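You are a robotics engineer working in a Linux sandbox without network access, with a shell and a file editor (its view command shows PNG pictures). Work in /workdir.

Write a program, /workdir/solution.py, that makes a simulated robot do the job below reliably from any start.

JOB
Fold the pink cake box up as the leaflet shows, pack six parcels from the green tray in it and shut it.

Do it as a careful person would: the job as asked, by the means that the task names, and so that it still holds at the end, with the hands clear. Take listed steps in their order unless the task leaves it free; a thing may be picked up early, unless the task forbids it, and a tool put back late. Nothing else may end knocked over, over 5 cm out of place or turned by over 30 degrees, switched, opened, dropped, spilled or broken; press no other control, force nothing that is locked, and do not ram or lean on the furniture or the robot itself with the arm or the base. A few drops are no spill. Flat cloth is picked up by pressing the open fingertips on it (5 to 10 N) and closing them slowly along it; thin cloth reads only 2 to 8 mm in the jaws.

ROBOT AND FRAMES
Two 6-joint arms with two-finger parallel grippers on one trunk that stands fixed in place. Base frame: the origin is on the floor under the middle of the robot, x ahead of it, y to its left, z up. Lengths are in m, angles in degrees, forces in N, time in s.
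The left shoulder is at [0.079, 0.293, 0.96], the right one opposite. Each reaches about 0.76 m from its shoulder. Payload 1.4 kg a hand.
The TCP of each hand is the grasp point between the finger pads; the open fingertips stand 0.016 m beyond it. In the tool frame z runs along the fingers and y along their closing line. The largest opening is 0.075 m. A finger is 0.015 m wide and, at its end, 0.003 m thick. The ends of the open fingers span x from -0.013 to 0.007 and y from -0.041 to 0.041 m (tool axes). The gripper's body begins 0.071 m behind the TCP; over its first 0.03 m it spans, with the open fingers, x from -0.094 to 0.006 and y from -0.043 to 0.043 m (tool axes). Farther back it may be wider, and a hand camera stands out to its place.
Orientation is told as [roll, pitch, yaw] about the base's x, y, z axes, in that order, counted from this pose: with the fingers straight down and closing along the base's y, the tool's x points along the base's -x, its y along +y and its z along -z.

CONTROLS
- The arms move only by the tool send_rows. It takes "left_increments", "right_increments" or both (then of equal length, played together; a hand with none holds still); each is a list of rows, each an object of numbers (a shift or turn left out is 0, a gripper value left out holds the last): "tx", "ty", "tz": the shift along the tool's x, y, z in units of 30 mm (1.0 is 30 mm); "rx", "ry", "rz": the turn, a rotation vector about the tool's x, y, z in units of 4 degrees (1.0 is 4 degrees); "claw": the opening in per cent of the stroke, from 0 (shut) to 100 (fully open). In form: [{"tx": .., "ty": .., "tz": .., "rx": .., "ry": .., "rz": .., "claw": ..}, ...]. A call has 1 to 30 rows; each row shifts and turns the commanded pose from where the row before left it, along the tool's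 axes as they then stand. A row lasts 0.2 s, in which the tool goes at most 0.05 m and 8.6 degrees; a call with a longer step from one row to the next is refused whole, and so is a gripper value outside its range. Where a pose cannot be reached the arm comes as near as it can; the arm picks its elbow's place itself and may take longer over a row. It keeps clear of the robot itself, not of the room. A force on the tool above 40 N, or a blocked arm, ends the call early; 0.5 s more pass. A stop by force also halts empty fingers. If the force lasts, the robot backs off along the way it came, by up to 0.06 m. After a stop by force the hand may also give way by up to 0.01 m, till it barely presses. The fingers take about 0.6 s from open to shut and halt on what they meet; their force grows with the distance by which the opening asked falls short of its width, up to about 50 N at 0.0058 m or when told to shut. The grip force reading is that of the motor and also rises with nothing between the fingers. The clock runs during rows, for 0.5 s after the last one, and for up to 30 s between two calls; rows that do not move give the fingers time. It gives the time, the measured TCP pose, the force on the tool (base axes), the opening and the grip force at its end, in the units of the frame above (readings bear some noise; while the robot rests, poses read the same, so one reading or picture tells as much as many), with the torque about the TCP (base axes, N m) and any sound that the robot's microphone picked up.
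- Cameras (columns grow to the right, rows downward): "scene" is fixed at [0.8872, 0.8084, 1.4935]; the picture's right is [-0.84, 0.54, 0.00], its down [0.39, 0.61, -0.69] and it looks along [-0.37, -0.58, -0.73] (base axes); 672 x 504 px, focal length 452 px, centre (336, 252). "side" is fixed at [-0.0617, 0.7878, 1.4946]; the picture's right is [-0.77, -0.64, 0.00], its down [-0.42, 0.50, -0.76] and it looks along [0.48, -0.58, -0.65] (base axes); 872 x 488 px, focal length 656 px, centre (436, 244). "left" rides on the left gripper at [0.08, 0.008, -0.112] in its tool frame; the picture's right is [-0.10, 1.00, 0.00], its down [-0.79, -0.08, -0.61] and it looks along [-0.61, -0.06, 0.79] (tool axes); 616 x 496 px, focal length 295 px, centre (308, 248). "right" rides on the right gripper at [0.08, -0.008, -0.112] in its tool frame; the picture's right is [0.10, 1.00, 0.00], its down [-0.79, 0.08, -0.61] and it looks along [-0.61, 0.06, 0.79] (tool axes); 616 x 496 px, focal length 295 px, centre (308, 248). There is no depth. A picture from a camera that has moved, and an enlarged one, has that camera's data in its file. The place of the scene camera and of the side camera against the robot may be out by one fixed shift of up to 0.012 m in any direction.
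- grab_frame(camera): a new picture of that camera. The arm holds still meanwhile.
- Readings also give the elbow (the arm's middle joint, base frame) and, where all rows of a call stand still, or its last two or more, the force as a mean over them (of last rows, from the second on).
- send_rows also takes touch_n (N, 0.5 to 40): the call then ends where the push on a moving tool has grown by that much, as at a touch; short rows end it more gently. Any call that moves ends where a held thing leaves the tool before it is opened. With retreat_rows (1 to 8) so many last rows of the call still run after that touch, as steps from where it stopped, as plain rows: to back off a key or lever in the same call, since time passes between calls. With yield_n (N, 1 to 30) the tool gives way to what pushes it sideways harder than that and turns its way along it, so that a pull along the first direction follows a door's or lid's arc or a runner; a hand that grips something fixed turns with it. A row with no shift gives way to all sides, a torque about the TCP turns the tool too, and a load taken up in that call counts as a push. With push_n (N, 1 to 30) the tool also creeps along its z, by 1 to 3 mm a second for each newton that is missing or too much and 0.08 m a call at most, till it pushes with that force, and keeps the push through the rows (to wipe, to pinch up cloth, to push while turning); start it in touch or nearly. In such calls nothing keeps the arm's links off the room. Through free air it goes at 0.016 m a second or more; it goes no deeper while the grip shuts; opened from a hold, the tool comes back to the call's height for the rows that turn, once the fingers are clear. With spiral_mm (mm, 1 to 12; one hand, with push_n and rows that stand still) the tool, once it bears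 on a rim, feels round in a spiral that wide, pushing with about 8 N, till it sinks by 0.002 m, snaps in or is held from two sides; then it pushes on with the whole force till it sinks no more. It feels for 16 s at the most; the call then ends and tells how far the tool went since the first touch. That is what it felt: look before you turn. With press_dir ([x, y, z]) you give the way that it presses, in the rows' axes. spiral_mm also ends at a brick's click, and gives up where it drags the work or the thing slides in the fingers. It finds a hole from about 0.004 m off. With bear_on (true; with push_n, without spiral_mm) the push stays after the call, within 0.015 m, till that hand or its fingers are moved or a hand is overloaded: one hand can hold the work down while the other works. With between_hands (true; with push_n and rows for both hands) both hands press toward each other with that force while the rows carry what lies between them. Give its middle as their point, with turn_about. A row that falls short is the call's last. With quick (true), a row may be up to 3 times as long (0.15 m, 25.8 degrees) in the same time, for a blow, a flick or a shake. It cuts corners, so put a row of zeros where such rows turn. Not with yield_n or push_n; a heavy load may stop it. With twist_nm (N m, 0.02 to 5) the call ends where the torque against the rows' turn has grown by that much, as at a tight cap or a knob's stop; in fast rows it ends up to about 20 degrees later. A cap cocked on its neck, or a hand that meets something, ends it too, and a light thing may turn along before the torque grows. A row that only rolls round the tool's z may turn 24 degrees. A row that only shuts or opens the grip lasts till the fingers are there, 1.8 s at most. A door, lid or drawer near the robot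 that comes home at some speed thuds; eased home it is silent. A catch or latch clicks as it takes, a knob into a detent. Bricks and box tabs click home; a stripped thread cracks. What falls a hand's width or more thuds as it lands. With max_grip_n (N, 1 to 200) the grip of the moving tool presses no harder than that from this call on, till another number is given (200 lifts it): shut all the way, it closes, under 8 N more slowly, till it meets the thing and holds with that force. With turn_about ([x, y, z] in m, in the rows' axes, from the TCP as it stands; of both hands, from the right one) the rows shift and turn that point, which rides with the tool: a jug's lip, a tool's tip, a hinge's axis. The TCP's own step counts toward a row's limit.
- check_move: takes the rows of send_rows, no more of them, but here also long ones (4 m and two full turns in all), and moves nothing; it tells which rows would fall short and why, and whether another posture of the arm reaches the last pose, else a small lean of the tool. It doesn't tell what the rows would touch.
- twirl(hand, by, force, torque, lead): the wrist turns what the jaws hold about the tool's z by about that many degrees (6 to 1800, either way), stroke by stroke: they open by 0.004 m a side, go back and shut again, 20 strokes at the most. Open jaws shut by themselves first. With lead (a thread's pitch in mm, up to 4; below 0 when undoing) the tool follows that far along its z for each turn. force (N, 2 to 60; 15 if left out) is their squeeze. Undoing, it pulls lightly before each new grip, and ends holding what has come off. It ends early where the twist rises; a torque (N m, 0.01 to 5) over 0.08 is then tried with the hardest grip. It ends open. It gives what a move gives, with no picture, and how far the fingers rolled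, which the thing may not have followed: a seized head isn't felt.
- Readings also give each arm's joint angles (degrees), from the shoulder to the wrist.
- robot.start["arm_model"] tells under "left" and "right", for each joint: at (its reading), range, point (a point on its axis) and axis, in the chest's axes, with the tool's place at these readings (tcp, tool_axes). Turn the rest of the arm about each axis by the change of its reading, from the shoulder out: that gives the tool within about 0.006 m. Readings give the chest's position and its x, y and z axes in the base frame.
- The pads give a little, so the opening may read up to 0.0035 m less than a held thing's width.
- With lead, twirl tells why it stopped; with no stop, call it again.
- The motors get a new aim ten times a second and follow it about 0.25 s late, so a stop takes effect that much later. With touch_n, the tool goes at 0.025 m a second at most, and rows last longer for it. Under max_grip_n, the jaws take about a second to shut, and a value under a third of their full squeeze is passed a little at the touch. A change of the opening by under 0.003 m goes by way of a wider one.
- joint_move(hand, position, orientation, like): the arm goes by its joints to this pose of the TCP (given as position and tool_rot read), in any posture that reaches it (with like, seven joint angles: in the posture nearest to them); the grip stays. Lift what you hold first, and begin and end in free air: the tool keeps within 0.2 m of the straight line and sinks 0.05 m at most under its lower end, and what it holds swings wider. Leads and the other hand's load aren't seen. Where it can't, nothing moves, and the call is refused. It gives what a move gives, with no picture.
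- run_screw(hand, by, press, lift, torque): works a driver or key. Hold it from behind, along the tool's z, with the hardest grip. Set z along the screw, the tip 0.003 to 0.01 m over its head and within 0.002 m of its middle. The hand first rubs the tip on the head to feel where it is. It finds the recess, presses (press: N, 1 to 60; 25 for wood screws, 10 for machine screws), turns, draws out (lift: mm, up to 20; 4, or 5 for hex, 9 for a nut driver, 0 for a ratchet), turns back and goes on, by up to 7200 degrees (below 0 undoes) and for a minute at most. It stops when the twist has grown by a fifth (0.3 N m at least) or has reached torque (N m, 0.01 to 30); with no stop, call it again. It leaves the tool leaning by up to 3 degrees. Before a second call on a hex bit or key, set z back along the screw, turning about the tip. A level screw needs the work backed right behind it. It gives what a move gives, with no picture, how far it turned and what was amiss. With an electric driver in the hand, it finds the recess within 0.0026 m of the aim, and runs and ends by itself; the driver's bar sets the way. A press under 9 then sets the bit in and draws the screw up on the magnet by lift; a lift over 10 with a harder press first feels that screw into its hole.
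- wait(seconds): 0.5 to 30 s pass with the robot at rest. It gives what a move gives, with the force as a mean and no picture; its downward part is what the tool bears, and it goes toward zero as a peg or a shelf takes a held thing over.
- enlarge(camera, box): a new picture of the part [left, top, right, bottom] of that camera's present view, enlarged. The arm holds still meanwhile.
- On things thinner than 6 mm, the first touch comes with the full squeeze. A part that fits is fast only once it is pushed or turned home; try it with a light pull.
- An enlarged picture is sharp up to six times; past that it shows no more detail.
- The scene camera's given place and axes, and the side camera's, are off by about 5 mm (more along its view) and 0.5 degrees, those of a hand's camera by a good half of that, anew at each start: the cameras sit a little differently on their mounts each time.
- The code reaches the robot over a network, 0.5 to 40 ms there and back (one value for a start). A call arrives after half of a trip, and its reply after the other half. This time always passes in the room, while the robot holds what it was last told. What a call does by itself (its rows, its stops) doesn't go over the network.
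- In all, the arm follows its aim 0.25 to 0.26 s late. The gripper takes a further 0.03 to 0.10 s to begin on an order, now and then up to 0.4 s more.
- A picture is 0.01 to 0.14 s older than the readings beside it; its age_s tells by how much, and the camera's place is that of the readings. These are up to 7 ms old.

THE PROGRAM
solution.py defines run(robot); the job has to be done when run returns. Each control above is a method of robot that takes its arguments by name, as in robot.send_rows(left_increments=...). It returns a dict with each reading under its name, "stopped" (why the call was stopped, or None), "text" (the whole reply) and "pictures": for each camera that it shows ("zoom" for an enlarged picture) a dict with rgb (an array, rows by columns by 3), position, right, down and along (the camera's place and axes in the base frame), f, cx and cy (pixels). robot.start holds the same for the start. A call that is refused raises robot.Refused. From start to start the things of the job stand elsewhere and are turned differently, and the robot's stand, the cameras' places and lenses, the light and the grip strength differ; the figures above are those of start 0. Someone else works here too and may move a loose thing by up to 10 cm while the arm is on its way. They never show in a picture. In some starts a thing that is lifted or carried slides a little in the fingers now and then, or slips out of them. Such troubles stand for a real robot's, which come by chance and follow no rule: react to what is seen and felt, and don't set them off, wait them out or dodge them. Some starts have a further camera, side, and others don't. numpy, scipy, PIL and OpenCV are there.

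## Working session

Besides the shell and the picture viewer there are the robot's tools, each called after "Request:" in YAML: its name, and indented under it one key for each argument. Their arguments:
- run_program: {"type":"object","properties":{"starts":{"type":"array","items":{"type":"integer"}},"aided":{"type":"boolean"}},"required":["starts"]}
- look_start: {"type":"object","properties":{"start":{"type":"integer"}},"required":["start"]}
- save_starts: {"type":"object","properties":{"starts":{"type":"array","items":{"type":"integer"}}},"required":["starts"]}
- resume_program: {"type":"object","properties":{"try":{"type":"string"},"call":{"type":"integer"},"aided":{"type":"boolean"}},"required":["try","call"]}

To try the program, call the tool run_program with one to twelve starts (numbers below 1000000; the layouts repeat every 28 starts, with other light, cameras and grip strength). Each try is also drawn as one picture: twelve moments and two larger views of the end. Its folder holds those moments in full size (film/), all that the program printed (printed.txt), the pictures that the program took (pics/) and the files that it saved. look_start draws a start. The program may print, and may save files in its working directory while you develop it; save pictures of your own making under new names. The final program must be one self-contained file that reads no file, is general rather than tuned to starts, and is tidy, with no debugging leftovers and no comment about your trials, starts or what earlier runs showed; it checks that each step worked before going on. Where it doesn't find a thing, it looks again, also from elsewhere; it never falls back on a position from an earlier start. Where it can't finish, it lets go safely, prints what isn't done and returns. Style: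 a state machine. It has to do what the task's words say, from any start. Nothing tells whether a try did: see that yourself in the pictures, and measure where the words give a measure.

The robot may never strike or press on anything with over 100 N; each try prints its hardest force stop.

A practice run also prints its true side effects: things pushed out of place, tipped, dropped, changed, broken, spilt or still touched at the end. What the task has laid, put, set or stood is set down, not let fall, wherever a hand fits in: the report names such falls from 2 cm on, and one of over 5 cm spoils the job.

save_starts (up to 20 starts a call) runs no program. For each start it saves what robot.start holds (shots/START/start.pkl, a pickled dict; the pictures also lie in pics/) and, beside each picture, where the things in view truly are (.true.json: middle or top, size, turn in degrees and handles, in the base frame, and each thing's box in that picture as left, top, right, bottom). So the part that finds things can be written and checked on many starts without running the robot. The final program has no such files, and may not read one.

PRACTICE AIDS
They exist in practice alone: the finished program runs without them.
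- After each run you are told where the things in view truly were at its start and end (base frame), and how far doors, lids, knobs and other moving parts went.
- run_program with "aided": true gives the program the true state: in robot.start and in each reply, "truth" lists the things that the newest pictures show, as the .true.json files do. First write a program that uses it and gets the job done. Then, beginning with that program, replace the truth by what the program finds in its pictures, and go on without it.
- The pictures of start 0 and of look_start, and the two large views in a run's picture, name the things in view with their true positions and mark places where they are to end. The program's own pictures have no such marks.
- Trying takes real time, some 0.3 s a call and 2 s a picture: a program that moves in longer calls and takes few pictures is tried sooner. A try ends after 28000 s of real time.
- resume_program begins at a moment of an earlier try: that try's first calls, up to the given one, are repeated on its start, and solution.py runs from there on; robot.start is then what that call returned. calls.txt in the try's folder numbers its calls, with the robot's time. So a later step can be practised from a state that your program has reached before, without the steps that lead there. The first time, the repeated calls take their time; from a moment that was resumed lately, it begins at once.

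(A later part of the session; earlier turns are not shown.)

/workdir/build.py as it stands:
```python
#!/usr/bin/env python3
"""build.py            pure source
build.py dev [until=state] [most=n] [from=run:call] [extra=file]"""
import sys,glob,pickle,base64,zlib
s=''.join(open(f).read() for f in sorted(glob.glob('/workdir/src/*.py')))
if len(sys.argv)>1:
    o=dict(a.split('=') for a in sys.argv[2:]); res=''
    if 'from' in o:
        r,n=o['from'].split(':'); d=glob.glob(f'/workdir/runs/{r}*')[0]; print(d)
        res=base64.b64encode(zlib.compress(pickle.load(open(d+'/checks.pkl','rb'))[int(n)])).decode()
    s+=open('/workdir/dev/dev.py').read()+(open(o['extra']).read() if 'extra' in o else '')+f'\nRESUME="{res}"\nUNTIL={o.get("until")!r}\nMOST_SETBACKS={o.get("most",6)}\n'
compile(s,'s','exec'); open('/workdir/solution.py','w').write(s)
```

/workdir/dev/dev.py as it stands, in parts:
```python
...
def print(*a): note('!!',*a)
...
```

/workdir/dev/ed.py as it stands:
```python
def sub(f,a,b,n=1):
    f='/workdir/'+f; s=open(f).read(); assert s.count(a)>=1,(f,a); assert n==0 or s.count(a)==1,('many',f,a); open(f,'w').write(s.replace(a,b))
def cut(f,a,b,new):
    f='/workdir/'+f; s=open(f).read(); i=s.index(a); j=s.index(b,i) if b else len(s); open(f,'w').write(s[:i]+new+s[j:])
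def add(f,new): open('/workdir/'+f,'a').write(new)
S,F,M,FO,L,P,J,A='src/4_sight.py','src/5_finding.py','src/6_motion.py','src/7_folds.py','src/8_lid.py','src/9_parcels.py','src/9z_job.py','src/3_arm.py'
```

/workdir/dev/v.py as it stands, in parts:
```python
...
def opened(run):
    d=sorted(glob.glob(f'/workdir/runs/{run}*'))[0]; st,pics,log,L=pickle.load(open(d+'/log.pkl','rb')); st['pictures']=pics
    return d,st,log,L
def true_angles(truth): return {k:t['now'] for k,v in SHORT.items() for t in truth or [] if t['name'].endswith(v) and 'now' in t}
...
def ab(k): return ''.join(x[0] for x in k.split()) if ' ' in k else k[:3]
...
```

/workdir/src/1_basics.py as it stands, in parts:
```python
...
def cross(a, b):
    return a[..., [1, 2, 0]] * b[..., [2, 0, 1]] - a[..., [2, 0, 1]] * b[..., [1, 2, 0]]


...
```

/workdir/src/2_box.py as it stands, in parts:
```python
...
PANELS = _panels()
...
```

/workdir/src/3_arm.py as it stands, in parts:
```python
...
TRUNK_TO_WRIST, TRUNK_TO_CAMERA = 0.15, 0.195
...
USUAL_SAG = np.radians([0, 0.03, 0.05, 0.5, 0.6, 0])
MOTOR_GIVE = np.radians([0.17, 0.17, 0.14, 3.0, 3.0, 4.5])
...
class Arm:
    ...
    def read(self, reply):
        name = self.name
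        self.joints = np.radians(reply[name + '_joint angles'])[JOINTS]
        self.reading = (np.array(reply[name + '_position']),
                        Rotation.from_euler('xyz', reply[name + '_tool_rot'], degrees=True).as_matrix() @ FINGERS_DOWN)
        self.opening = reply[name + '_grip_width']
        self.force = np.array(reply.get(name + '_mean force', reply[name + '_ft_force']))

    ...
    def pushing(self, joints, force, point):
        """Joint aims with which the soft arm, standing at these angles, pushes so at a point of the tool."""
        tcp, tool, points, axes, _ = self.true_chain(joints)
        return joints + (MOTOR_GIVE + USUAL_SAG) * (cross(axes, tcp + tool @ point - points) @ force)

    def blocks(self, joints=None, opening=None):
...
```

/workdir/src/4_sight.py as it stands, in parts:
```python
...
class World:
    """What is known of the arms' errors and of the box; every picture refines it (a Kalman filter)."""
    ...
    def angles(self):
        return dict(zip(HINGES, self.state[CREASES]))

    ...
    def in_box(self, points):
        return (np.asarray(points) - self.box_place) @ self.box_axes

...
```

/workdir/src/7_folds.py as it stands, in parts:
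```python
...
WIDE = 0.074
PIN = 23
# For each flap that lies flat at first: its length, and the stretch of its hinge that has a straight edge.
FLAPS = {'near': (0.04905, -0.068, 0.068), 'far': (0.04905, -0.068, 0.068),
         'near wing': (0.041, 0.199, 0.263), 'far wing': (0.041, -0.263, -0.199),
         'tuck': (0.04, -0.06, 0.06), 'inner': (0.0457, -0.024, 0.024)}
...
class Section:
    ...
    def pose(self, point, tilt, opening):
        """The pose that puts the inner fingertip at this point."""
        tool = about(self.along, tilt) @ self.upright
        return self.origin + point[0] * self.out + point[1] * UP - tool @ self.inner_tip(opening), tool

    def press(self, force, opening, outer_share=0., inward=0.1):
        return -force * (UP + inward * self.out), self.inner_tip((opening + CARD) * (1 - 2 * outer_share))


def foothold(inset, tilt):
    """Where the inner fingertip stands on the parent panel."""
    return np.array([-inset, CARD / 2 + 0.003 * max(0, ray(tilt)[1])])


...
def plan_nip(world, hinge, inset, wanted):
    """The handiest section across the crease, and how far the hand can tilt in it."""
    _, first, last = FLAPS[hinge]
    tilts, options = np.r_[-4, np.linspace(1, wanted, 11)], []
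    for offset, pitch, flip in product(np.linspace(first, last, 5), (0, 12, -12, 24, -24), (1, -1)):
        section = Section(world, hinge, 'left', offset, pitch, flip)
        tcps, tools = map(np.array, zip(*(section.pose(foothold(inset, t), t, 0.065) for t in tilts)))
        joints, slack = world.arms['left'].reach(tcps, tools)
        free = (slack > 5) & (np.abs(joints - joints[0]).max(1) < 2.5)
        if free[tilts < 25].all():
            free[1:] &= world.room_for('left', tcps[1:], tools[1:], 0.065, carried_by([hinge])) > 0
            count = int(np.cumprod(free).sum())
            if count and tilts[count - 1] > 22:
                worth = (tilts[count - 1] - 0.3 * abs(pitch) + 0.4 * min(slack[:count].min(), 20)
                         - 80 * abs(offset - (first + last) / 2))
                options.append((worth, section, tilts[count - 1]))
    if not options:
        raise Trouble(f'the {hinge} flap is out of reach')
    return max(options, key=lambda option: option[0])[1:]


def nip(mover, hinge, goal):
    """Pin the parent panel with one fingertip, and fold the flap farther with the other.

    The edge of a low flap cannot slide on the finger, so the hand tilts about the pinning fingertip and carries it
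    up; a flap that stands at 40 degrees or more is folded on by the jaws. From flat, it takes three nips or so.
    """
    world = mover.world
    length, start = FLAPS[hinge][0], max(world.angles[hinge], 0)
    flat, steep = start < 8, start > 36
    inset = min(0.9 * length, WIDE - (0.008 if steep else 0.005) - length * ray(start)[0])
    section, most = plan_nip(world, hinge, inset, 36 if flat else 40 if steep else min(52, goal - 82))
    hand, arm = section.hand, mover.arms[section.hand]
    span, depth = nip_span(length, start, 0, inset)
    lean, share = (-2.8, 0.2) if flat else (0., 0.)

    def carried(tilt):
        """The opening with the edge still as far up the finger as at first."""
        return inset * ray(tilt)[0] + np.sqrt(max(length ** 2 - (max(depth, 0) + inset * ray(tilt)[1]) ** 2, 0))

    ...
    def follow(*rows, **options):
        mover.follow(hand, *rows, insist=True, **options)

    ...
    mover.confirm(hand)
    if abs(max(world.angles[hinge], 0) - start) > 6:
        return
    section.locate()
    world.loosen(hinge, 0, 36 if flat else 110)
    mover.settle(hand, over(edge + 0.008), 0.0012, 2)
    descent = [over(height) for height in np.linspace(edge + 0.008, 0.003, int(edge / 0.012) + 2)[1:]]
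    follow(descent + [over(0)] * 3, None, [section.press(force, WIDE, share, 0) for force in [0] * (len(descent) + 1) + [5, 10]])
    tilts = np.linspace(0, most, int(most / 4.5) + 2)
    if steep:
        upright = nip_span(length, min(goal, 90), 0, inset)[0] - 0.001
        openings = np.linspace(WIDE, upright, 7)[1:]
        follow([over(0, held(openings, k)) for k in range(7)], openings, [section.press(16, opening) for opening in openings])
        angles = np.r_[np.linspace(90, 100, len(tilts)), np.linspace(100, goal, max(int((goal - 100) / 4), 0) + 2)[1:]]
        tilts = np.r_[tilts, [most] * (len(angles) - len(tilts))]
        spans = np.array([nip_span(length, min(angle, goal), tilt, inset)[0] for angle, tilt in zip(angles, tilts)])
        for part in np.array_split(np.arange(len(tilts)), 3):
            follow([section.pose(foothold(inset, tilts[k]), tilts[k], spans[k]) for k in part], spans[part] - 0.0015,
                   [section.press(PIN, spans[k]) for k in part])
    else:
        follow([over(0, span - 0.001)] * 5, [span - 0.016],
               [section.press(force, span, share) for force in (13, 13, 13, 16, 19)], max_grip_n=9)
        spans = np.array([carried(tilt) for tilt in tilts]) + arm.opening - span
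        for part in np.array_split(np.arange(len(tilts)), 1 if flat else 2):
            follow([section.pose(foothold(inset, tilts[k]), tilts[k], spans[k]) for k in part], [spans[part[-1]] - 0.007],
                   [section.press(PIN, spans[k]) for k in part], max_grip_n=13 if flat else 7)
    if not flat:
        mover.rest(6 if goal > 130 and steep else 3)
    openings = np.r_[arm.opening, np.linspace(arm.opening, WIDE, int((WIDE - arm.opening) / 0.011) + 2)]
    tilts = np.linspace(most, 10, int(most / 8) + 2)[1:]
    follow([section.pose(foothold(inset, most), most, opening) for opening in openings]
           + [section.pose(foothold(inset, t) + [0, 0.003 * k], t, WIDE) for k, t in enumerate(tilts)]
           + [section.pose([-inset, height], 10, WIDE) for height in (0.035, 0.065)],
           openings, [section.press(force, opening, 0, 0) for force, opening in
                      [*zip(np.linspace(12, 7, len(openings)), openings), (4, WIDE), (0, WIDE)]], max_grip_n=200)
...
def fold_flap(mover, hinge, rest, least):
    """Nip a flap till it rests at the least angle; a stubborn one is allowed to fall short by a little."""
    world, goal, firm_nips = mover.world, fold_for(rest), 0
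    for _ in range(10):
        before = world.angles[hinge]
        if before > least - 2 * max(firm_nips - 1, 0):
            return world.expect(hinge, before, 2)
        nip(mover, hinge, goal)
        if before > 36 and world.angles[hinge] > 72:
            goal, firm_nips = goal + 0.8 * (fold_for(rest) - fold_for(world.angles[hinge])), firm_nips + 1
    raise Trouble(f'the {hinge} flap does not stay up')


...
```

```bash
cd /workdir && cat > /tmp/q.py <<'E'
__name__='x'
exec(open('/workdir/dev/v.py').read())
import re
I=lambda v:' '.join('%.0f'%x for x in v)
res=[]
for d in sorted(glob.glob('/workdir/runs/071_start*')):
    d,st,log,L=opened(d.split('/')[-1]); w=World(st); a=w.arms['left']
    nips=[i for i,e in enumerate(log) if e['call']=='send_rows' and e['args'].get('max_grip_n')==9 and any(x[0]=='nip' for x in e['where'])]
    for i in nips:
        T0=true_angles(log[i-1]['reply'].get('truth')); end=next((j for j in range(i,len(log)) if any(x[0]=='look_across' for x in log[j]['where'])),None)
        if end is None: continue
        T1=true_angles(log[end]['reply'].get('truth')); w.state[:]=log[i]['state']; a.read(log[i]['reply']); p=w.in_box(a.pose[0])*1e3
        h='tuck' if p[1]>280 else ('far wing' if p[0]>0 else 'near wing') if p[1]>150 else 'inner' if p[1]<-100 else 'far' if p[0]>0 else 'near'
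        if h not in T0 or h not in T1 or T0[h]>18: continue
        par,pt,out,_=PANELS[h]; ln=FLAPS[h][0]; row=[]
        for j in (i-1,i,i+1):
            a.read(log[j]['reply']); P,R=a.pose
            tips=sorted([((w.in_box(P+R@[0,k*a.opening/2,.016])-pt)@out*1e3,(w.in_box(P+R@[0,k*a.opening/2,.016]))[2]*1e3+1.5) for k in(1,-1)])
            row.append('[%.0f %.1f|%.1f %.1f] F%.0f g%.0f'%(*tips[0],tips[1][0]-ln*1e3*np.cos(np.radians(T0[h])),tips[1][1],a.force[2],log[j]['reply']['left_finger_force']))
        res.append((T0[h]>7.5,T1[h]-T0[h]>5,'%s %s %.0f>%.0f'%(d.split('start')[1],ab(h),T0[h],T1[h]),*row))
for r in sorted(res):
    if r[1] and np.random.rand()<.72: continue
    print(*r[2:])
E
timeout 200 python3 /tmp/q.py
```

```text
2 nea 0>0 [-19 2.1|6.9 -0.4] F12 g0 [-17 1.9|0.3 0.2] F17 g8 [-21 2.0|-26.6 32.7] F14 g0
26 nea 0>0 [-18 1.4|7.0 -1.7] F11 g0 [-18 0.7|5.3 -2.0] F21 g8 [-22 1.1|-20.9 36.3] F16 g0
26 nea 0>1 [-19 1.4|5.9 -1.4] F13 g0 [-19 1.2|2.5 -1.5] F22 g10 [-23 1.2|-24.4 33.6] F21 g0
3 far 0>0 [-19 1.8|5.4 -0.5] F13 g0 [-22 -0.5|-2.0 -2.9] F22 g9 [-29 -6.4|-31.3 25.4] F31 g0
3 far 0>0 [-20 1.8|4.1 0.2] F14 g0 [-21 0.0|-0.6 -1.8] F22 g9 [-32 -7.4|-33.1 24.7] F29 g0
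3 far 0>0 [-21 1.5|3.5 -0.5] F18 g0 [-23 -1.2|-2.6 -3.3] F24 g8 [-33 -8.1|-35.9 23.0] F31 g0
3 far 0>0 [-21 1.5|4.0 -0.4] F15 g0 [-20 -0.7|-2.0 -2.5] F25 g10 [-31 -7.8|-34.5 22.6] F29 g0
3 far 0>0 [-21 1.9|4.1 0.1] F13 g0 [-19 -0.4|-2.4 -2.1] F24 g8 [-29 -6.5|-35.1 23.4] F28 g0
3 far 0>1 [-20 1.7|5.4 -0.2] F14 g0 [-21 -1.7|-3.1 -3.5] F24 g10 [-30 -6.9|-34.7 23.5] F27 g0
8 nw 0>0 [-26 3.9|6.9 1.7] F12 g0 [-23 2.5|1.2 0.6] F22 g9 [-28 3.0|-29.9 31.7] F19 g0
8 nw 0>0 [-27 4.2|5.8 1.4] F20 g0 [-23 1.5|3.5 -0.3] F28 g10 [-29 2.6|-28.4 32.1] F22 g0
8 nw 0>1 [-25 3.9|8.0 1.3] F14 g0 [-23 2.0|1.8 0.1] F26 g9 [-28 2.6|-29.2 31.4] F21 g0
8 nw 1>2 [-26 3.5|6.9 0.9] F14 g0 [-24 1.6|2.3 -0.3] F27 g5 [-29 2.2|-28.4 32.0] F23 g0
8 nw 2>3 [-26 3.7|7.3 0.7] F8 g0 [-25 2.2|0.6 -0.5] F17 g8 [-29 2.8|-29.0 31.8] F18 g0
12 fw 0>9 [-32 1.8|0.7 -1.8] F15 g0 [-32 -1.8|-3.2 -4.3] F22 g10 [-37 -3.9|-34.4 26.2] F26 g0
13 far 0>21 [-20 2.6|4.1 -1.2] F15 g0 [-20 -0.1|-3.1 -3.3] F21 g5 [-24 -3.2|-29.6 26.7] F16 g0
13 tuc 0>28 [-29 2.4|3.8 -1.6] F14 g0 [-26 -0.2|-1.7 -3.3] F22 g11 [-30 -0.7|-26.3 30.6] F19 g6
2 nw 6>31 [-26 2.9|7.0 0.4] F18 g0 [-24 1.9|1.0 -0.0] F26 g13 [-26 2.4|-26.5 31.9] F16 g4
2 tuc 0>26 [-29 2.8|4.3 -1.6] F13 g0 [-24 -0.2|-1.0 -3.1] F20 g9 [-25 -0.3|-24.6 28.2] F15 g3
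23 nea 0>13 [-19 2.9|5.6 0.2] F11 g0 [-17 1.6|-0.1 -0.7] F21 g11 [-22 1.5|-26.9 32.3] F20 g0
24 far 0>10 [-20 3.6|3.8 -0.5] F16 g0 [-15 0.5|-1.3 -2.3] F24 g11 [-23 -1.9|-30.6 26.4] F21 g0
6 far -0>20 [-20 3.5|4.3 -0.3] F14 g0 [-14 0.4|-1.1 -2.3] F22 g11 [-22 -3.3|-25.2 28.7] F14 g6
7 far 0>19 [-22 4.4|2.4 0.0] F16 g0 [-18 0.5|-3.4 -2.5] F22 g9 [-24 -1.1|-29.6 29.5] F16 g0
9 far 0>21 [-21 2.7|3.7 -1.1] F14 g0 [-18 -0.6|-3.8 -3.3] F22 g10 [-16 1.9|-20.7 35.6] F8 g0
9 fw 7>31 [-26 2.8|7.2 -0.2] F8 g0 [-24 0.9|-1.1 -1.7] F19 g8 [-30 -1.3|-30.3 27.0] F16 g5
9 nw 0>13 [-25 3.0|7.5 0.6] F19 g0 [-24 2.4|2.3 0.2] F26 g10 [-29 2.2|-28.8 31.1] F22 g0
9 tuc 1>28 [-29 2.8|4.2 -0.3] F13 g0 [-28 0.8|-1.4 -1.9] F24 g8 [-27 1.2|-24.5 32.1] F18 g5
12 fw 10>12 [-29 1.1|4.2 1.7] F11 g0 [-30 -1.1|-1.6 -0.5] F23 g8 [-35 -3.2|-23.4 20.3] F25 g0
12 fw 12>14 [-32 1.6|2.3 1.8] F12 g0 [-32 -0.5|-1.5 -0.2] F22 g11 [-38 -3.9|-22.9 21.3] F27 g0
12 fw 14>14 [-32 1.9|2.2 2.4] F11 g0 [-32 -0.3|-2.5 0.1] F22 g7 [-37 -3.6|-27.1 18.9] F26 g0
12 fw 14>15 [-30 1.6|3.7 2.2] F13 g0 [-31 -0.5|-1.3 -0.1] F22 g8 [-36 -3.4|-26.9 18.1] F25 g0
12 fw 9>10 [-30 1.4|3.8 1.7] F11 g0 [-30 -0.9|-0.7 -0.4] F22 g13 [-33 -2.8|-22.5 20.4] F24 g0
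13 nw 12>14 [-26 3.1|7.9 3.9] F15 g0 [-24 2.1|3.2 2.9] F22 g12 [-27 2.9|-16.4 22.2] F20 g0
2 nea 12>13 [-18 2.3|8.0 3.5] F12 g0 [-16 1.5|0.2 2.7] F24 g11 [-18 1.7|-15.3 21.4] F17 g0
2 nea 12>17 [-14 1.8|11.3 3.3] F16 g0 [-13 1.6|0.9 2.7] F20 g6 [-15 1.4|-10.0 23.3] F17 g4
2 nea 13>12 [-16 2.2|10.4 3.6] F13 g0 [-14 1.6|1.4 2.6] F19 g8 [-17 1.7|-15.7 20.5] F16 g0
2 nea 17>17 [-17 1.7|9.6 2.9] F17 g0 [-16 1.4|-0.0 2.4] F19 g10 [-16 1.5|-12.6 22.4] F14 g0
2 nea 17>21 [-19 1.7|7.5 3.1] F12 g0 [-19 1.3|-0.0 2.5] F17 g6 [-19 1.8|-12.0 23.1] F14 g6
26 nw 8>9 [-25 2.7|9.1 4.0] F20 g0 [-24 1.7|2.1 3.4] F25 g10 [-28 2.8|-14.3 24.2] F22 g0
3 far 15>17 [-28 1.5|-1.5 -1.2] F14 g0 [-27 -0.4|-4.3 -2.7] F22 g7 [-25 2.4|-11.8 19.3] F6 g2
8 fw 10>14 [-30 1.1|4.1 0.4] F12 g0 [-30 -1.4|-4.2 -2.3] F21 g7 [-34 -3.9|-26.2 17.6] F24 g0
23 far 10>25 [-24 2.1|2.5 1.7] F13 g0 [-23 -0.0|-2.7 0.0] F22 g10 [-26 -3.8|-19.5 21.1] F26 g6
24 far 10>24 [-22 3.0|3.1 2.7] F15 g0 [-24 1.0|-2.4 0.7] F22 g10 [-27 -1.2|-19.5 24.0] F26 g8
26 nw 9>26 [-24 2.5|9.1 4.8] F18 g0 [-22 1.0|1.9 3.1] F27 g13 [-26 2.5|-12.7 24.8] F22 g7
3 far 16>28 [-27 2.3|-0.1 -0.3] F11 g0 [-25 -0.1|-4.3 -1.6] F20 g6 [-32 -3.0|-26.7 18.8] F17 g5
3 nw 15>44 [-25 1.3|9.9 2.5] F18 g0 [-22 0.5|2.1 1.5] F26 g9 [-25 1.5|-11.2 23.4] F25 g4
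9 nw 13>38 [-26 3.4|7.6 4.6] F19 g0 [-24 1.2|3.6 2.5] F28 g12 [-25 3.2|-11.6 24.8] F24 g7
```

```bash
cd /workdir && cat > /tmp/e.py <<'E'
exec(open('/workdir/dev/ed.py').read())
sub(FO,"PIN = 23\n","PIN = 23\nSTEEP = 43\n")
sub(FO,"flat, steep = start < 8, start > 36","flat, steep = start < 8, start > STEEP")
sub(FO,"if before > 36 and world.angles[hinge] > 72:","if before > STEEP and world.angles[hinge] > 72:")
sub(FO,"up; a flap that stands at 40 degrees or more is folded on by the jaws.","up; a steep flap is folded on by the jaws.")
sub(FO,"free = (slack > 5) &","free = (slack > np.interp(tilts, [20, 36], [5, 9])) &")
sub(FO,"""    tilts = np.linspace(0, most, int(most / 4.5) + 2)
    if steep:
""","""    if steep:
        tilts = np.linspace(0, most, int(most / 4.5) + 2)
""")
cut(FO,"        spans = np.array([carried(tilt) for tilt in tilts]) + arm.opening - span","    if not flat:","""        tilts = np.r_[np.linspace(lean, 2, 8 if flat else 3), np.linspace(2, most, int(most / (2.6 if start < 20 else 4)) + 1)[1:]]
        spans = np.array([carried(tilt) for tilt in tilts]) + arm.opening - span
        squeezes = [13] if flat else [11 if start < 20 else 7, 7]
        for part, squeeze in zip(np.array_split(np.arange(len(tilts)), len(squeezes)), squeezes):
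            follow([section.pose(foothold(inset, tilts[k]), tilts[k], spans[k]) for k in part], [spans[part[-1]] - 0.007],
                   [section.press(PIN, spans[k]) for k in part], max_grip_n=squeeze)
""")
sub(FO,"for _ in range(10):\n        before","for _ in range(12):\n        before")
sub(A,"""        return joints + (MOTOR_GIVE + USUAL_SAG) * (cross(axes, tcp + tool @ point - points) @ force)
""","""        aims = joints + (MOTOR_GIVE + USUAL_SAG) * (cross(axes, tcp + tool @ point - points) @ force)
        return np.clip(aims, *(self.limits + [0.01, -0.01]).T)
""")
E
python3 /tmp/e.py; cat dev/dry.py | head -70
```

```text
"""kinematic dry run: dry.py starts..."""
import os,sys; os.environ['OMP_NUM_THREADS']=os.environ['OPENBLAS_NUM_THREADS']='1'
exec(open('/workdir/dev/lib.py').read()); cv2.setNumThreads(1)
import traceback
class Refused(Exception): pass
class Mock:
    Refused=Refused
    def __init__(s,k):
        s.start=start(k); s.w=World(s.start); s.A=s.w.arms; s.t=0; s.n=0; s.pics=0; s.open={h:.075 for h in s.A}; s.job=None; s.low=[]
    def reply(s,**x):
        r=dict(stopped=None,text='',time=s.t,**x); s.n+=1
        for h,a in s.A.items():
            p,R=a.chain(a.joints)[:2]; j=np.zeros(7); j[JOINTS]=np.degrees(a.joints)
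            grip=s.job.state in('take','put') and s.open[h]<.001
            r.update({h+'_position':p,h+'_tool_rot':Rotation.from_matrix(R@FINGERS_DOWN).as_euler('xyz',degrees=True),h+'_joint angles':j,h+'_grip_width':.035 if grip else s.open[h],h+'_ft_force':[0,0,0],h+'_finger_force':20*grip})
        return r
    def send_rows(s,**a):
        n=0
        for h,arm in s.A.items():
            for row in a.get(h+'_increments',[]):
                if 'claw' in row: s.open[h]=row['claw']*.00075
            if h+'_increments' in a: n=len(a[h+'_increments']); arm.joints=s.job.mover.aims[h].copy()
        assert 0<n<=30; s.t+=.2*n+.5
        return s.reply(**({'heard':'click'} if sys._getframe(4).f_code.co_name=='press_rim' else {}))
    def wait(s,seconds): s.t+=seconds; return s.reply()
    def joint_move(s,**a): return s.reply()
    def grab_frame(s,camera): s.pics+=1; return dict(pictures={camera:s.start['pictures'][camera]})
    def enlarge(s,camera,box): s.pics+=1; return dict(pictures={'zoom':s.start['pictures'][camera]})
def dry(k):
    global find_parcels,find_tray,print,parcel_near
    out=[]; print=lambda *a:out.append(' '.join(map(str,a))); R=Mock(k); job=R.job=Job(R); w=job.world
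    A={h:0 for h in HINGES}; tray=thing(k,'green tray'); P=[Parcel(np.array(t['centre']),t['yaw']) for t in thing(k,'parcel')]
    def study(w,v,*a):
        for hs,(ang,votes) in list(w.loose.items()):
            if votes.any(): continue
            h=hs[0]
            if 'ear' in h: A[h]=-8 if ang[-1,0]<30 else 89
            elif h=='inner': A[h]=14
            elif hs==('front',): A[h]=42
            elif h=='front': A.update(front=90,rim=84,inner=96)
            elif h=='back' and ang[0,0]>30: A.update(back=88,lid=94)
            elif h=='back': A[h]=20 if ang[0,0]<5 else 41; A['lid']=4
            else: A[h]=22 if A[h]<8 else 52 if A[h]<36 else 90
            for h in hs: w.expect(h,A[h],2)
            w.loose[hs]=ang,votes+1
        return True
    World.study=study; World.fit_fingertips=lambda *a:2; World.__doc__=''
    find_parcels=lambda v,m,r:[(p.place,p.yaw,1.2) for p in ([job.spot(i) for i in job.packed]+P)[:6]]
    parcel_near=lambda v,place,d:min(P+[job.goal_for(Hold('right',0,0,False))],key=lambda p:np.linalg.norm(p.place-place))._replace(place=place) if 0 else PN[0]
    PN=[None]; tp=globals().setdefault('_tp',take_parcel)
    def take(m,p,h): PN[0]=p; out.append(h.hand[0]+'%d'%h.pitch+'s'*(h.shift>0)+'L'*h.lengthwise); tp(m,p,h)
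    globals()['take_parcel']=take
    job.see_tray=job.mark_tray; t0=time.time()
    try:
        while job.state!='done' and sum(job.setbacks.values())<4:
            s0=job.state; job.step()
            if s0 in('survey','near_side','far_side'): out.append(str((w.box_lie*[1e3,1e3,1]).round().astype(int)))
    except Exception: out.append(traceback.format_exc()[-700:])
    return '%d: %s | %s t=%.0f calls %d pics %d cpu %.0f'%(k,' '.join(out),job.state,R.t,R.n,R.pics,time.time()-t0)
if __name__=='__main__':
    from multiprocessing import Pool
    with Pool(2) as p:
        for r in p.imap(dry,[int(a) for a in sys.argv[1:]]): sys.stdout.write(r+'\n'); sys.stdout.flush()
```

```bash
cd /workdir && sed -i "s/h+'_grip_width':.035 if grip else s.open\[h\]/h+'_grip_width':.035 if grip else max(s.open[h],.002*(s.job.state not in('take','put')))/" dev/dry.py && timeout 560 python3 dev/dry.py 0 4 5 7 8 23 25 26 24 1 6 12 2>&1 | cut -c1-400
```

```text
0: [500 285 -12] [387 285 -12] [400 265  -8] r12 l0 r12 l0 r12 l0 r12 l0 r12 l0 r12 l0 | done t=914 calls 481 pics 102 cpu 24
4: [455   0  -6] [396 209  -6] [396 209  -6] r12 l0 r12 l0 r12 l0 r12 l0 r12 l0 r12 l0 | done t=878 calls 463 pics 98 cpu 25
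5: [510 235  15] [387 236  15] [400 265  -8] r12 l0 r24 l0 r12 l0 r24 l0 r12 l0 r12 l0 | done t=903 calls 480 pics 102 cpu 23
7: [385 295  18] [385 295  18] [400 305  -8] l0 l12 l12 r24 l0 r12 l0 r12 l0 | done t=828 calls 433 pics 94 cpu 22
8: [510 150   9] [448 206   9] [458 243 -15] r24 l0 r24 l0 r24 l0 r24 l0 r24 l0 r24 l0 | done t=896 calls 472 pics 100 cpu 21
23: [550 255  36] [440 256  36] [453 246 -14] r24 l0 r24 l0 r46sL l0 r24 l0 r24 l0 r46L l0 | done t=901 calls 474 pics 100 cpu 20
25: [385 290   9] [385 290   9] [400 305  -8] l0 l-12 l12 l-12 l0 r12 l0 | done t=782 calls 403 pics 90 cpu 21
26: [515 310 -27] [390 300 -27] [403 281  -8] l12 r24 l0 r12 l0 r12 l0 r12 l0 r12 l0 | done t=889 calls 468 pics 100 cpu 23
24: [475 180  -6] [388 203  -6] [400 220  -8] r12 l0 r12 l0 r12 l0 r12 l0 r12 l0 r12 l0 | done t=881 calls 473 pics 100 cpu 22
1: [455 170 -12] [389 205 -12] [389 205 -12] r12 l0 r12 l0 r12 l0 r12 l0 r12 l0 r12 l0 | done t=872 calls 465 pics 98 cpu 24
6: [480 165 -12] [388 204 -12] [388 204 -12] r12 l0 r12 l0 r12 l0 r12 l0 r12 l0 r12 l0 | done t=870 calls 465 pics 98 cpu 24
12: [475 195  24] [388 202  24] [400 220  -8] r12 l0 r12 l0 r12 l0 r12 l0 r12 l0 r12 l0 | done t=886 calls 473 pics 100 cpu 23
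```

```bash
cd /workdir && cp -r src bak/src_073
./build.py dev most=6
```

```text
(no output)
```

Request:
run_program:
  starts: [28,31,32,33,35,36,38,43,46,49,51,53]
  aided: true

```text
start 28: the program ran to its end; ended at 1700 s after 1080 calls; force stops 0; side effects: none; picture: runs/073_start28/film.png
truly, at the start (base frame, m): pink cake box middle [0.498, 0.286, 0.721], turned -14.0 degrees; parcel middle [0.421, -0.111, 0.733], turned -44.0 degrees; pink cake box inside top [0.498, 0.288, 0.723], turned -14.0 degrees; parcel middle [0.491, -0.174, 0.733], turned -37.0 degrees; parcel middle [0.44, -0.232, 0.733], turned -46.0 degrees; parcel middle [0.543, -0.115, 0.733], turned -45.0 degrees; parcel middle [0.473, -0.053, 0.733], turned -40.0 degrees; parcel middle [0.369, -0.17, 0.733], turned -39.0 degrees; pink cake box left front ear middle [0.355, 0.205, 0.721], turned to -0.0 degrees (shut 90.0, open 0.0); pink cake box inner wall middle [0.458, 0.124, 0.721], turned to -0.0 degrees (shut 90.0, open 0.0); pink cake box wall top middle [0.464, 0.151, 0.721], turned to -0.0 degrees (shut 90.0, open 0.0); pink cake box front wall middle [0.471, 0.178, 0.721], turned to -0.0 degrees (shut 90.0, open 0.0); pink cake box left side middle [0.382, 0.315, 0.721], turned to 0.0 degrees (shut 90.0, open 0.0); pink cake box right front ear middle [0.586, 0.148, 0.721], turned to -0.0 degrees (shut 90.0, open 0.0); pink cake box left back ear middle [0.409, 0.422, 0.721], turned to 0.0 degrees (shut 90.0, open 0.0); green tray middle [0.456, -0.143, 0.726], turned -42.0 degrees
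truly, at the end (base frame, m): pink cake box middle [0.398, 0.235, 0.722], turned 1.0 degrees; parcel middle [0.421, -0.111, 0.733], turned -44.0 degrees; pink cake box inside top [0.398, 0.237, 0.723], turned 1.0 degrees; parcel middle [0.491, -0.174, 0.733], turned -37.0 degrees; parcel middle [0.44, -0.232, 0.733], turned -46.0 degrees; parcel middle [0.543, -0.115, 0.733], turned -45.0 degrees; parcel middle [0.473, -0.053, 0.733], turned -40.0 degrees; parcel middle [0.369, -0.17, 0.733], turned -39.0 degrees; pink cake box right lid wing middle [0.503, 0.457, 0.722], turned to 0.7 degrees (shut 90.0, open 0.0); pink cake box lid middle [0.394, 0.452, 0.721], turned to 0.0 degrees (shut 90.0, open 0.0); pink cake box lid flap middle [0.392, 0.554, 0.722], turned to 0.3 degrees (shut 90.0, open 0.0); pink cake box right back ear middle [0.464, 0.32, 0.747], turned to 88.1 degrees (shut 90.0, open 0.0); pink cake box back wall middle [0.396, 0.346, 0.722], turned to -0.0 degrees (shut 90.0, open 0.0); pink cake box left lid wing middle [0.285, 0.453, 0.722], turned to 0.2 degrees (shut 90.0, open 0.0); pink cake box left back ear middle [0.33, 0.318, 0.745], turned to 88.0 degrees (shut 90.0, open 0.0); pink cake box right side middle [0.493, 0.237, 0.746], turned to 88.8 degrees (shut 90.0, open 0.0)
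truly, parts that move: pink cake box left front ear turns from 90 (shut) to 0 (open) degrees: -0 at the start, -25.7 to 155.6 on the way, 89.6 at the end; pink cake box inner wall turns from 90 (shut) to 0 (open) degrees: -0 at the start, -0.1 to 106.3 on the way, 98.2 at the end; pink cake box wall top turns from 90 (shut) to 0 (open) degrees: -0 at the start, -0.3 to 97.5 on the way, 80.9 at the end; pink cake box front wall turns from 90 (shut) to 0 (open) degrees: -0 at the start, -2.9 to 90.5 on the way, 89.5 at the end; pink cake box left side turns from 90 (shut) to 0 (open) degrees: 0 at the start, 0 to 147.2 on the way, 91.4 at the end; pink cake box right front ear turns from 90 (shut) to 0 (open) degrees: -0 at the start, -43.4 to 156.3 on the way, 89.6 at the end; pink cake box left back ear turns from 90 (shut) to 0 (open) degrees: 0 at the start, -26.1 to 155.9 on the way, 88 at the end; pink cake box back wall turns from 90 (shut) to 0 (open) degrees: -0 at the start, -0.4 to 0.7 on the way, -0 at the end
1080 END recover t=1699 {'ears': 1, 'lid_flaps': 5}

start 31: the program ran to its end; ended at 1490 s after 826 calls; force stops 0; side effects: none; picture: runs/073_start31/film.png
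truly, at the start (base frame, m): pink cake box middle [0.398, 0.195, 0.721], turned 12.0 degrees; parcel middle [0.353, -0.242, 0.733], turned 111.0 degrees; pink cake box inside top [0.397, 0.197, 0.723], turned 12.0 degrees; parcel middle [0.501, -0.192, 0.733], turned 112.0 degrees; parcel middle [0.471, -0.103, 0.733], turned 105.0 degrees; parcel middle [0.427, -0.217, 0.733], turned 107.0 degrees; parcel middle [0.323, -0.153, 0.733], turned 106.0 degrees; parcel middle [0.397, -0.128, 0.733], turned 114.0 degrees; pink cake box left front ear middle [0.304, 0.06, 0.721], turned to -0.0 degrees (shut 90.0, open 0.0); green tray middle [0.412, -0.172, 0.726], turned 109.0 degrees; pink cake box left side middle [0.281, 0.17, 0.721], turned to 0.0 degrees (shut 90.0, open 0.0); pink cake box front wall middle [0.421, 0.086, 0.721], turned to -0.0 degrees (shut 90.0, open 0.0); pink cake box wall top middle [0.426, 0.059, 0.721], turned to -0.0 degrees (shut 90.0, open 0.0); pink cake box inner wall middle [0.432, 0.032, 0.721], turned to -0.0 degrees (shut 90.0, open 0.0); pink cake box left back ear middle [0.258, 0.279, 0.721], turned to 0.0 degrees (shut 90.0, open 0.0); pink cake box back wall middle [0.374, 0.304, 0.721], turned to -0.0 degrees (shut 90.0, open 0.0)
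truly, at the end (base frame, m): pink cake box middle [0.381, 0.121, 0.721], turned -8.0 degrees; parcel middle [0.44, 0.155, 0.732], turned 86.0 degrees; pink cake box inside top [0.381, 0.122, 0.723], turned -8.0 degrees; parcel middle [0.336, 0.172, 0.732], turned 80.0 degrees; parcel middle [0.388, 0.165, 0.732], turned 81.0 degrees; parcel middle [0.429, 0.088, 0.732], turned 81.0 degrees; parcel middle [0.327, 0.101, 0.732], turned 83.0 degrees; parcel middle [0.378, 0.098, 0.732], turned 81.0 degrees; pink cake box left lid wing middle [0.301, 0.2, 0.833], turned to 89.5 degrees (shut 90.0, open 0.0); pink cake box lid middle [0.393, 0.206, 0.837], turned to 57.8 degrees (shut 90.0, open 0.0); pink cake box left back ear middle [0.326, 0.213, 0.746], turned to 89.2 degrees (shut 90.0, open 0.0); pink cake box lid flap middle [0.386, 0.158, 0.905], turned to 92.0 degrees (shut 90.0, open 0.0); pink cake box back wall middle [0.395, 0.221, 0.741], turned to 53.6 degrees (shut 90.0, open 0.0); pink cake box right lid wing middle [0.479, 0.174, 0.833], turned to 92.2 degrees (shut 90.0, open 0.0); pink cake box right back ear middle [0.459, 0.194, 0.746], turned to 89.6 degrees (shut 90.0, open 0.0); pink cake box left side middle [0.287, 0.134, 0.746], turned to 89.5 degrees (shut 90.0, open 0.0)
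truly, parts that move: pink cake box left front ear turns from 90 (shut) to 0 (open) degrees: -0 at the start, -17.5 to 155.7 on the way, 89.6 at the end; pink cake box left side turns from 90 (shut) to 0 (open) degrees: 0 at the start, 0 to 144.1 on the way, 89.5 at the end; pink cake box front wall turns from 90 (shut) to 0 (open) degrees: -0 at the start, -1.8 to 90.6 on the way, 89.4 at the end; pink cake box wall top turns from 90 (shut) to 0 (open) degrees: -0 at the start, -0.3 to 97.4 on the way, 83.5 at the end; pink cake box inner wall turns from 90 (shut) to 0 (open) degrees: -0 at the start, -0 to 110.6 on the way, 95.6 at the end; pink cake box left back ear turns from 90 (shut) to 0 (open) degrees: 0 at the start, -17.8 to 156 on the way, 89.2 at the end; pink cake box back wall turns from 90 (shut) to 0 (open) degrees: -0 at the start, -0.1 to 90.5 on the way, 53.6 at the end; pink cake box right front ear turns from 90 (shut) to 0 (open) degrees: -0 at the start, -41.9 to 156.2 on the way, 89.6 at the end
826 END done t=1490 {'back': 1, 'put': 2, 'shut': 1}

start 32: the program ran to its end; ended at 1434 s after 838 calls; force stops 0; side effects: none; picture: runs/073_start32/film.png
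truly, at the start (base frame, m): pink cake box middle [0.453, 0.014, 0.721], turned -5.0 degrees; parcel middle [0.469, -0.346, 0.733], turned 95.0 degrees; pink cake box inside top [0.453, 0.016, 0.723], turned -5.0 degrees; parcel middle [0.38, -0.262, 0.733], turned 94.0 degrees; parcel middle [0.534, -0.243, 0.733], turned 93.0 degrees; parcel middle [0.546, -0.336, 0.733], turned 100.0 degrees; parcel middle [0.457, -0.252, 0.733], turned 102.0 degrees; parcel middle [0.392, -0.355, 0.733], turned 99.0 degrees; pink cake box left side middle [0.334, 0.025, 0.721], turned to 0.0 degrees (shut 90.0, open 0.0); pink cake box left front ear middle [0.324, -0.087, 0.721], turned to -0.0 degrees (shut 90.0, open 0.0); pink cake box left back ear middle [0.344, 0.135, 0.721], turned to 0.0 degrees (shut 90.0, open 0.0); pink cake box front wall middle [0.443, -0.096, 0.721], turned to -0.0 degrees (shut 90.0, open 0.0); pink cake box wall top middle [0.44, -0.124, 0.721], turned to -0.0 degrees (shut 90.0, open 0.0); pink cake box inner wall middle [0.438, -0.152, 0.721], turned to -0.0 degrees (shut 90.0, open 0.0); green tray middle [0.463, -0.299, 0.726], turned 97.0 degrees; pink cake box back wall middle [0.462, 0.125, 0.721], turned to -0.0 degrees (shut 90.0, open 0.0)
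truly, at the end (base frame, m): pink cake box middle [0.404, 0.225, 0.721], turned -12.0 degrees; parcel middle [0.464, 0.255, 0.732], turned -102.0 degrees; pink cake box inside top [0.404, 0.226, 0.723], turned -12.0 degrees; parcel middle [0.363, 0.277, 0.732], turned -102.0 degrees; parcel middle [0.411, 0.265, 0.732], turned 78.0 degrees; parcel middle [0.448, 0.188, 0.732], turned 78.0 degrees; parcel middle [0.348, 0.208, 0.732], turned 78.0 degrees; parcel middle [0.399, 0.196, 0.732], turned 78.0 degrees; pink cake box left back ear middle [0.356, 0.32, 0.746], turned to 89.8 degrees (shut 90.0, open 0.0); pink cake box left lid wing middle [0.317, 0.248, 0.748], turned to 89.0 degrees (shut 90.0, open 0.0); pink cake box left side middle [0.311, 0.244, 0.746], turned to 89.6 degrees (shut 90.0, open 0.0); pink cake box back wall middle [0.422, 0.31, 0.746], turned to 87.7 degrees (shut 90.0, open 0.0); pink cake box lid middle [0.406, 0.231, 0.767], turned to 94.6 degrees (shut 90.0, open 0.0); green tray middle [0.463, -0.299, 0.726], turned 97.0 degrees; pink cake box right back ear middle [0.487, 0.292, 0.746], turned to 89.8 degrees (shut 90.0, open 0.0); pink cake box left front ear middle [0.323, 0.156, 0.746], turned to 89.6 degrees (shut 90.0, open 0.0)
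truly, parts that move: pink cake box left side turns from 90 (shut) to 0 (open) degrees: 0 at the start, 0 to 145.9 on the way, 89.6 at the end; pink cake box left front ear turns from 90 (shut) to 0 (open) degrees: -0 at the start, -22 to 155.9 on the way, 89.6 at the end; pink cake box left back ear turns from 90 (shut) to 0 (open) degrees: 0 at the start, -22.3 to 156.2 on the way, 89.8 at the end; pink cake box front wall turns from 90 (shut) to 0 (open) degrees: -0 at the start, -3 to 90.6 on the way, 89.5 at the end; pink cake box wall top turns from 90 (shut) to 0 (open) degrees: -0 at the start, -0.3 to 98.5 on the way, 80.9 at the end; pink cake box inner wall turns from 90 (shut) to 0 (open) degrees: -0 at the start, -0 to 107.9 on the way, 98.1 at the end; pink cake box back wall turns from 90 (shut) to 0 (open) degrees: -0 at the start, -0.3 to 90.5 on the way, 87.7 at the end; pink cake box left lid wing turns from 90 (shut) to 0 (open) degrees: 0 at the start, 0 to 156.6 on the way, 89 at the end
838 END done t=1434 {'take': 2}

start 33: the program ran to its end; ended at 1417 s after 833 calls; force stops 0; side effects: none; picture: runs/073_start33/film.png
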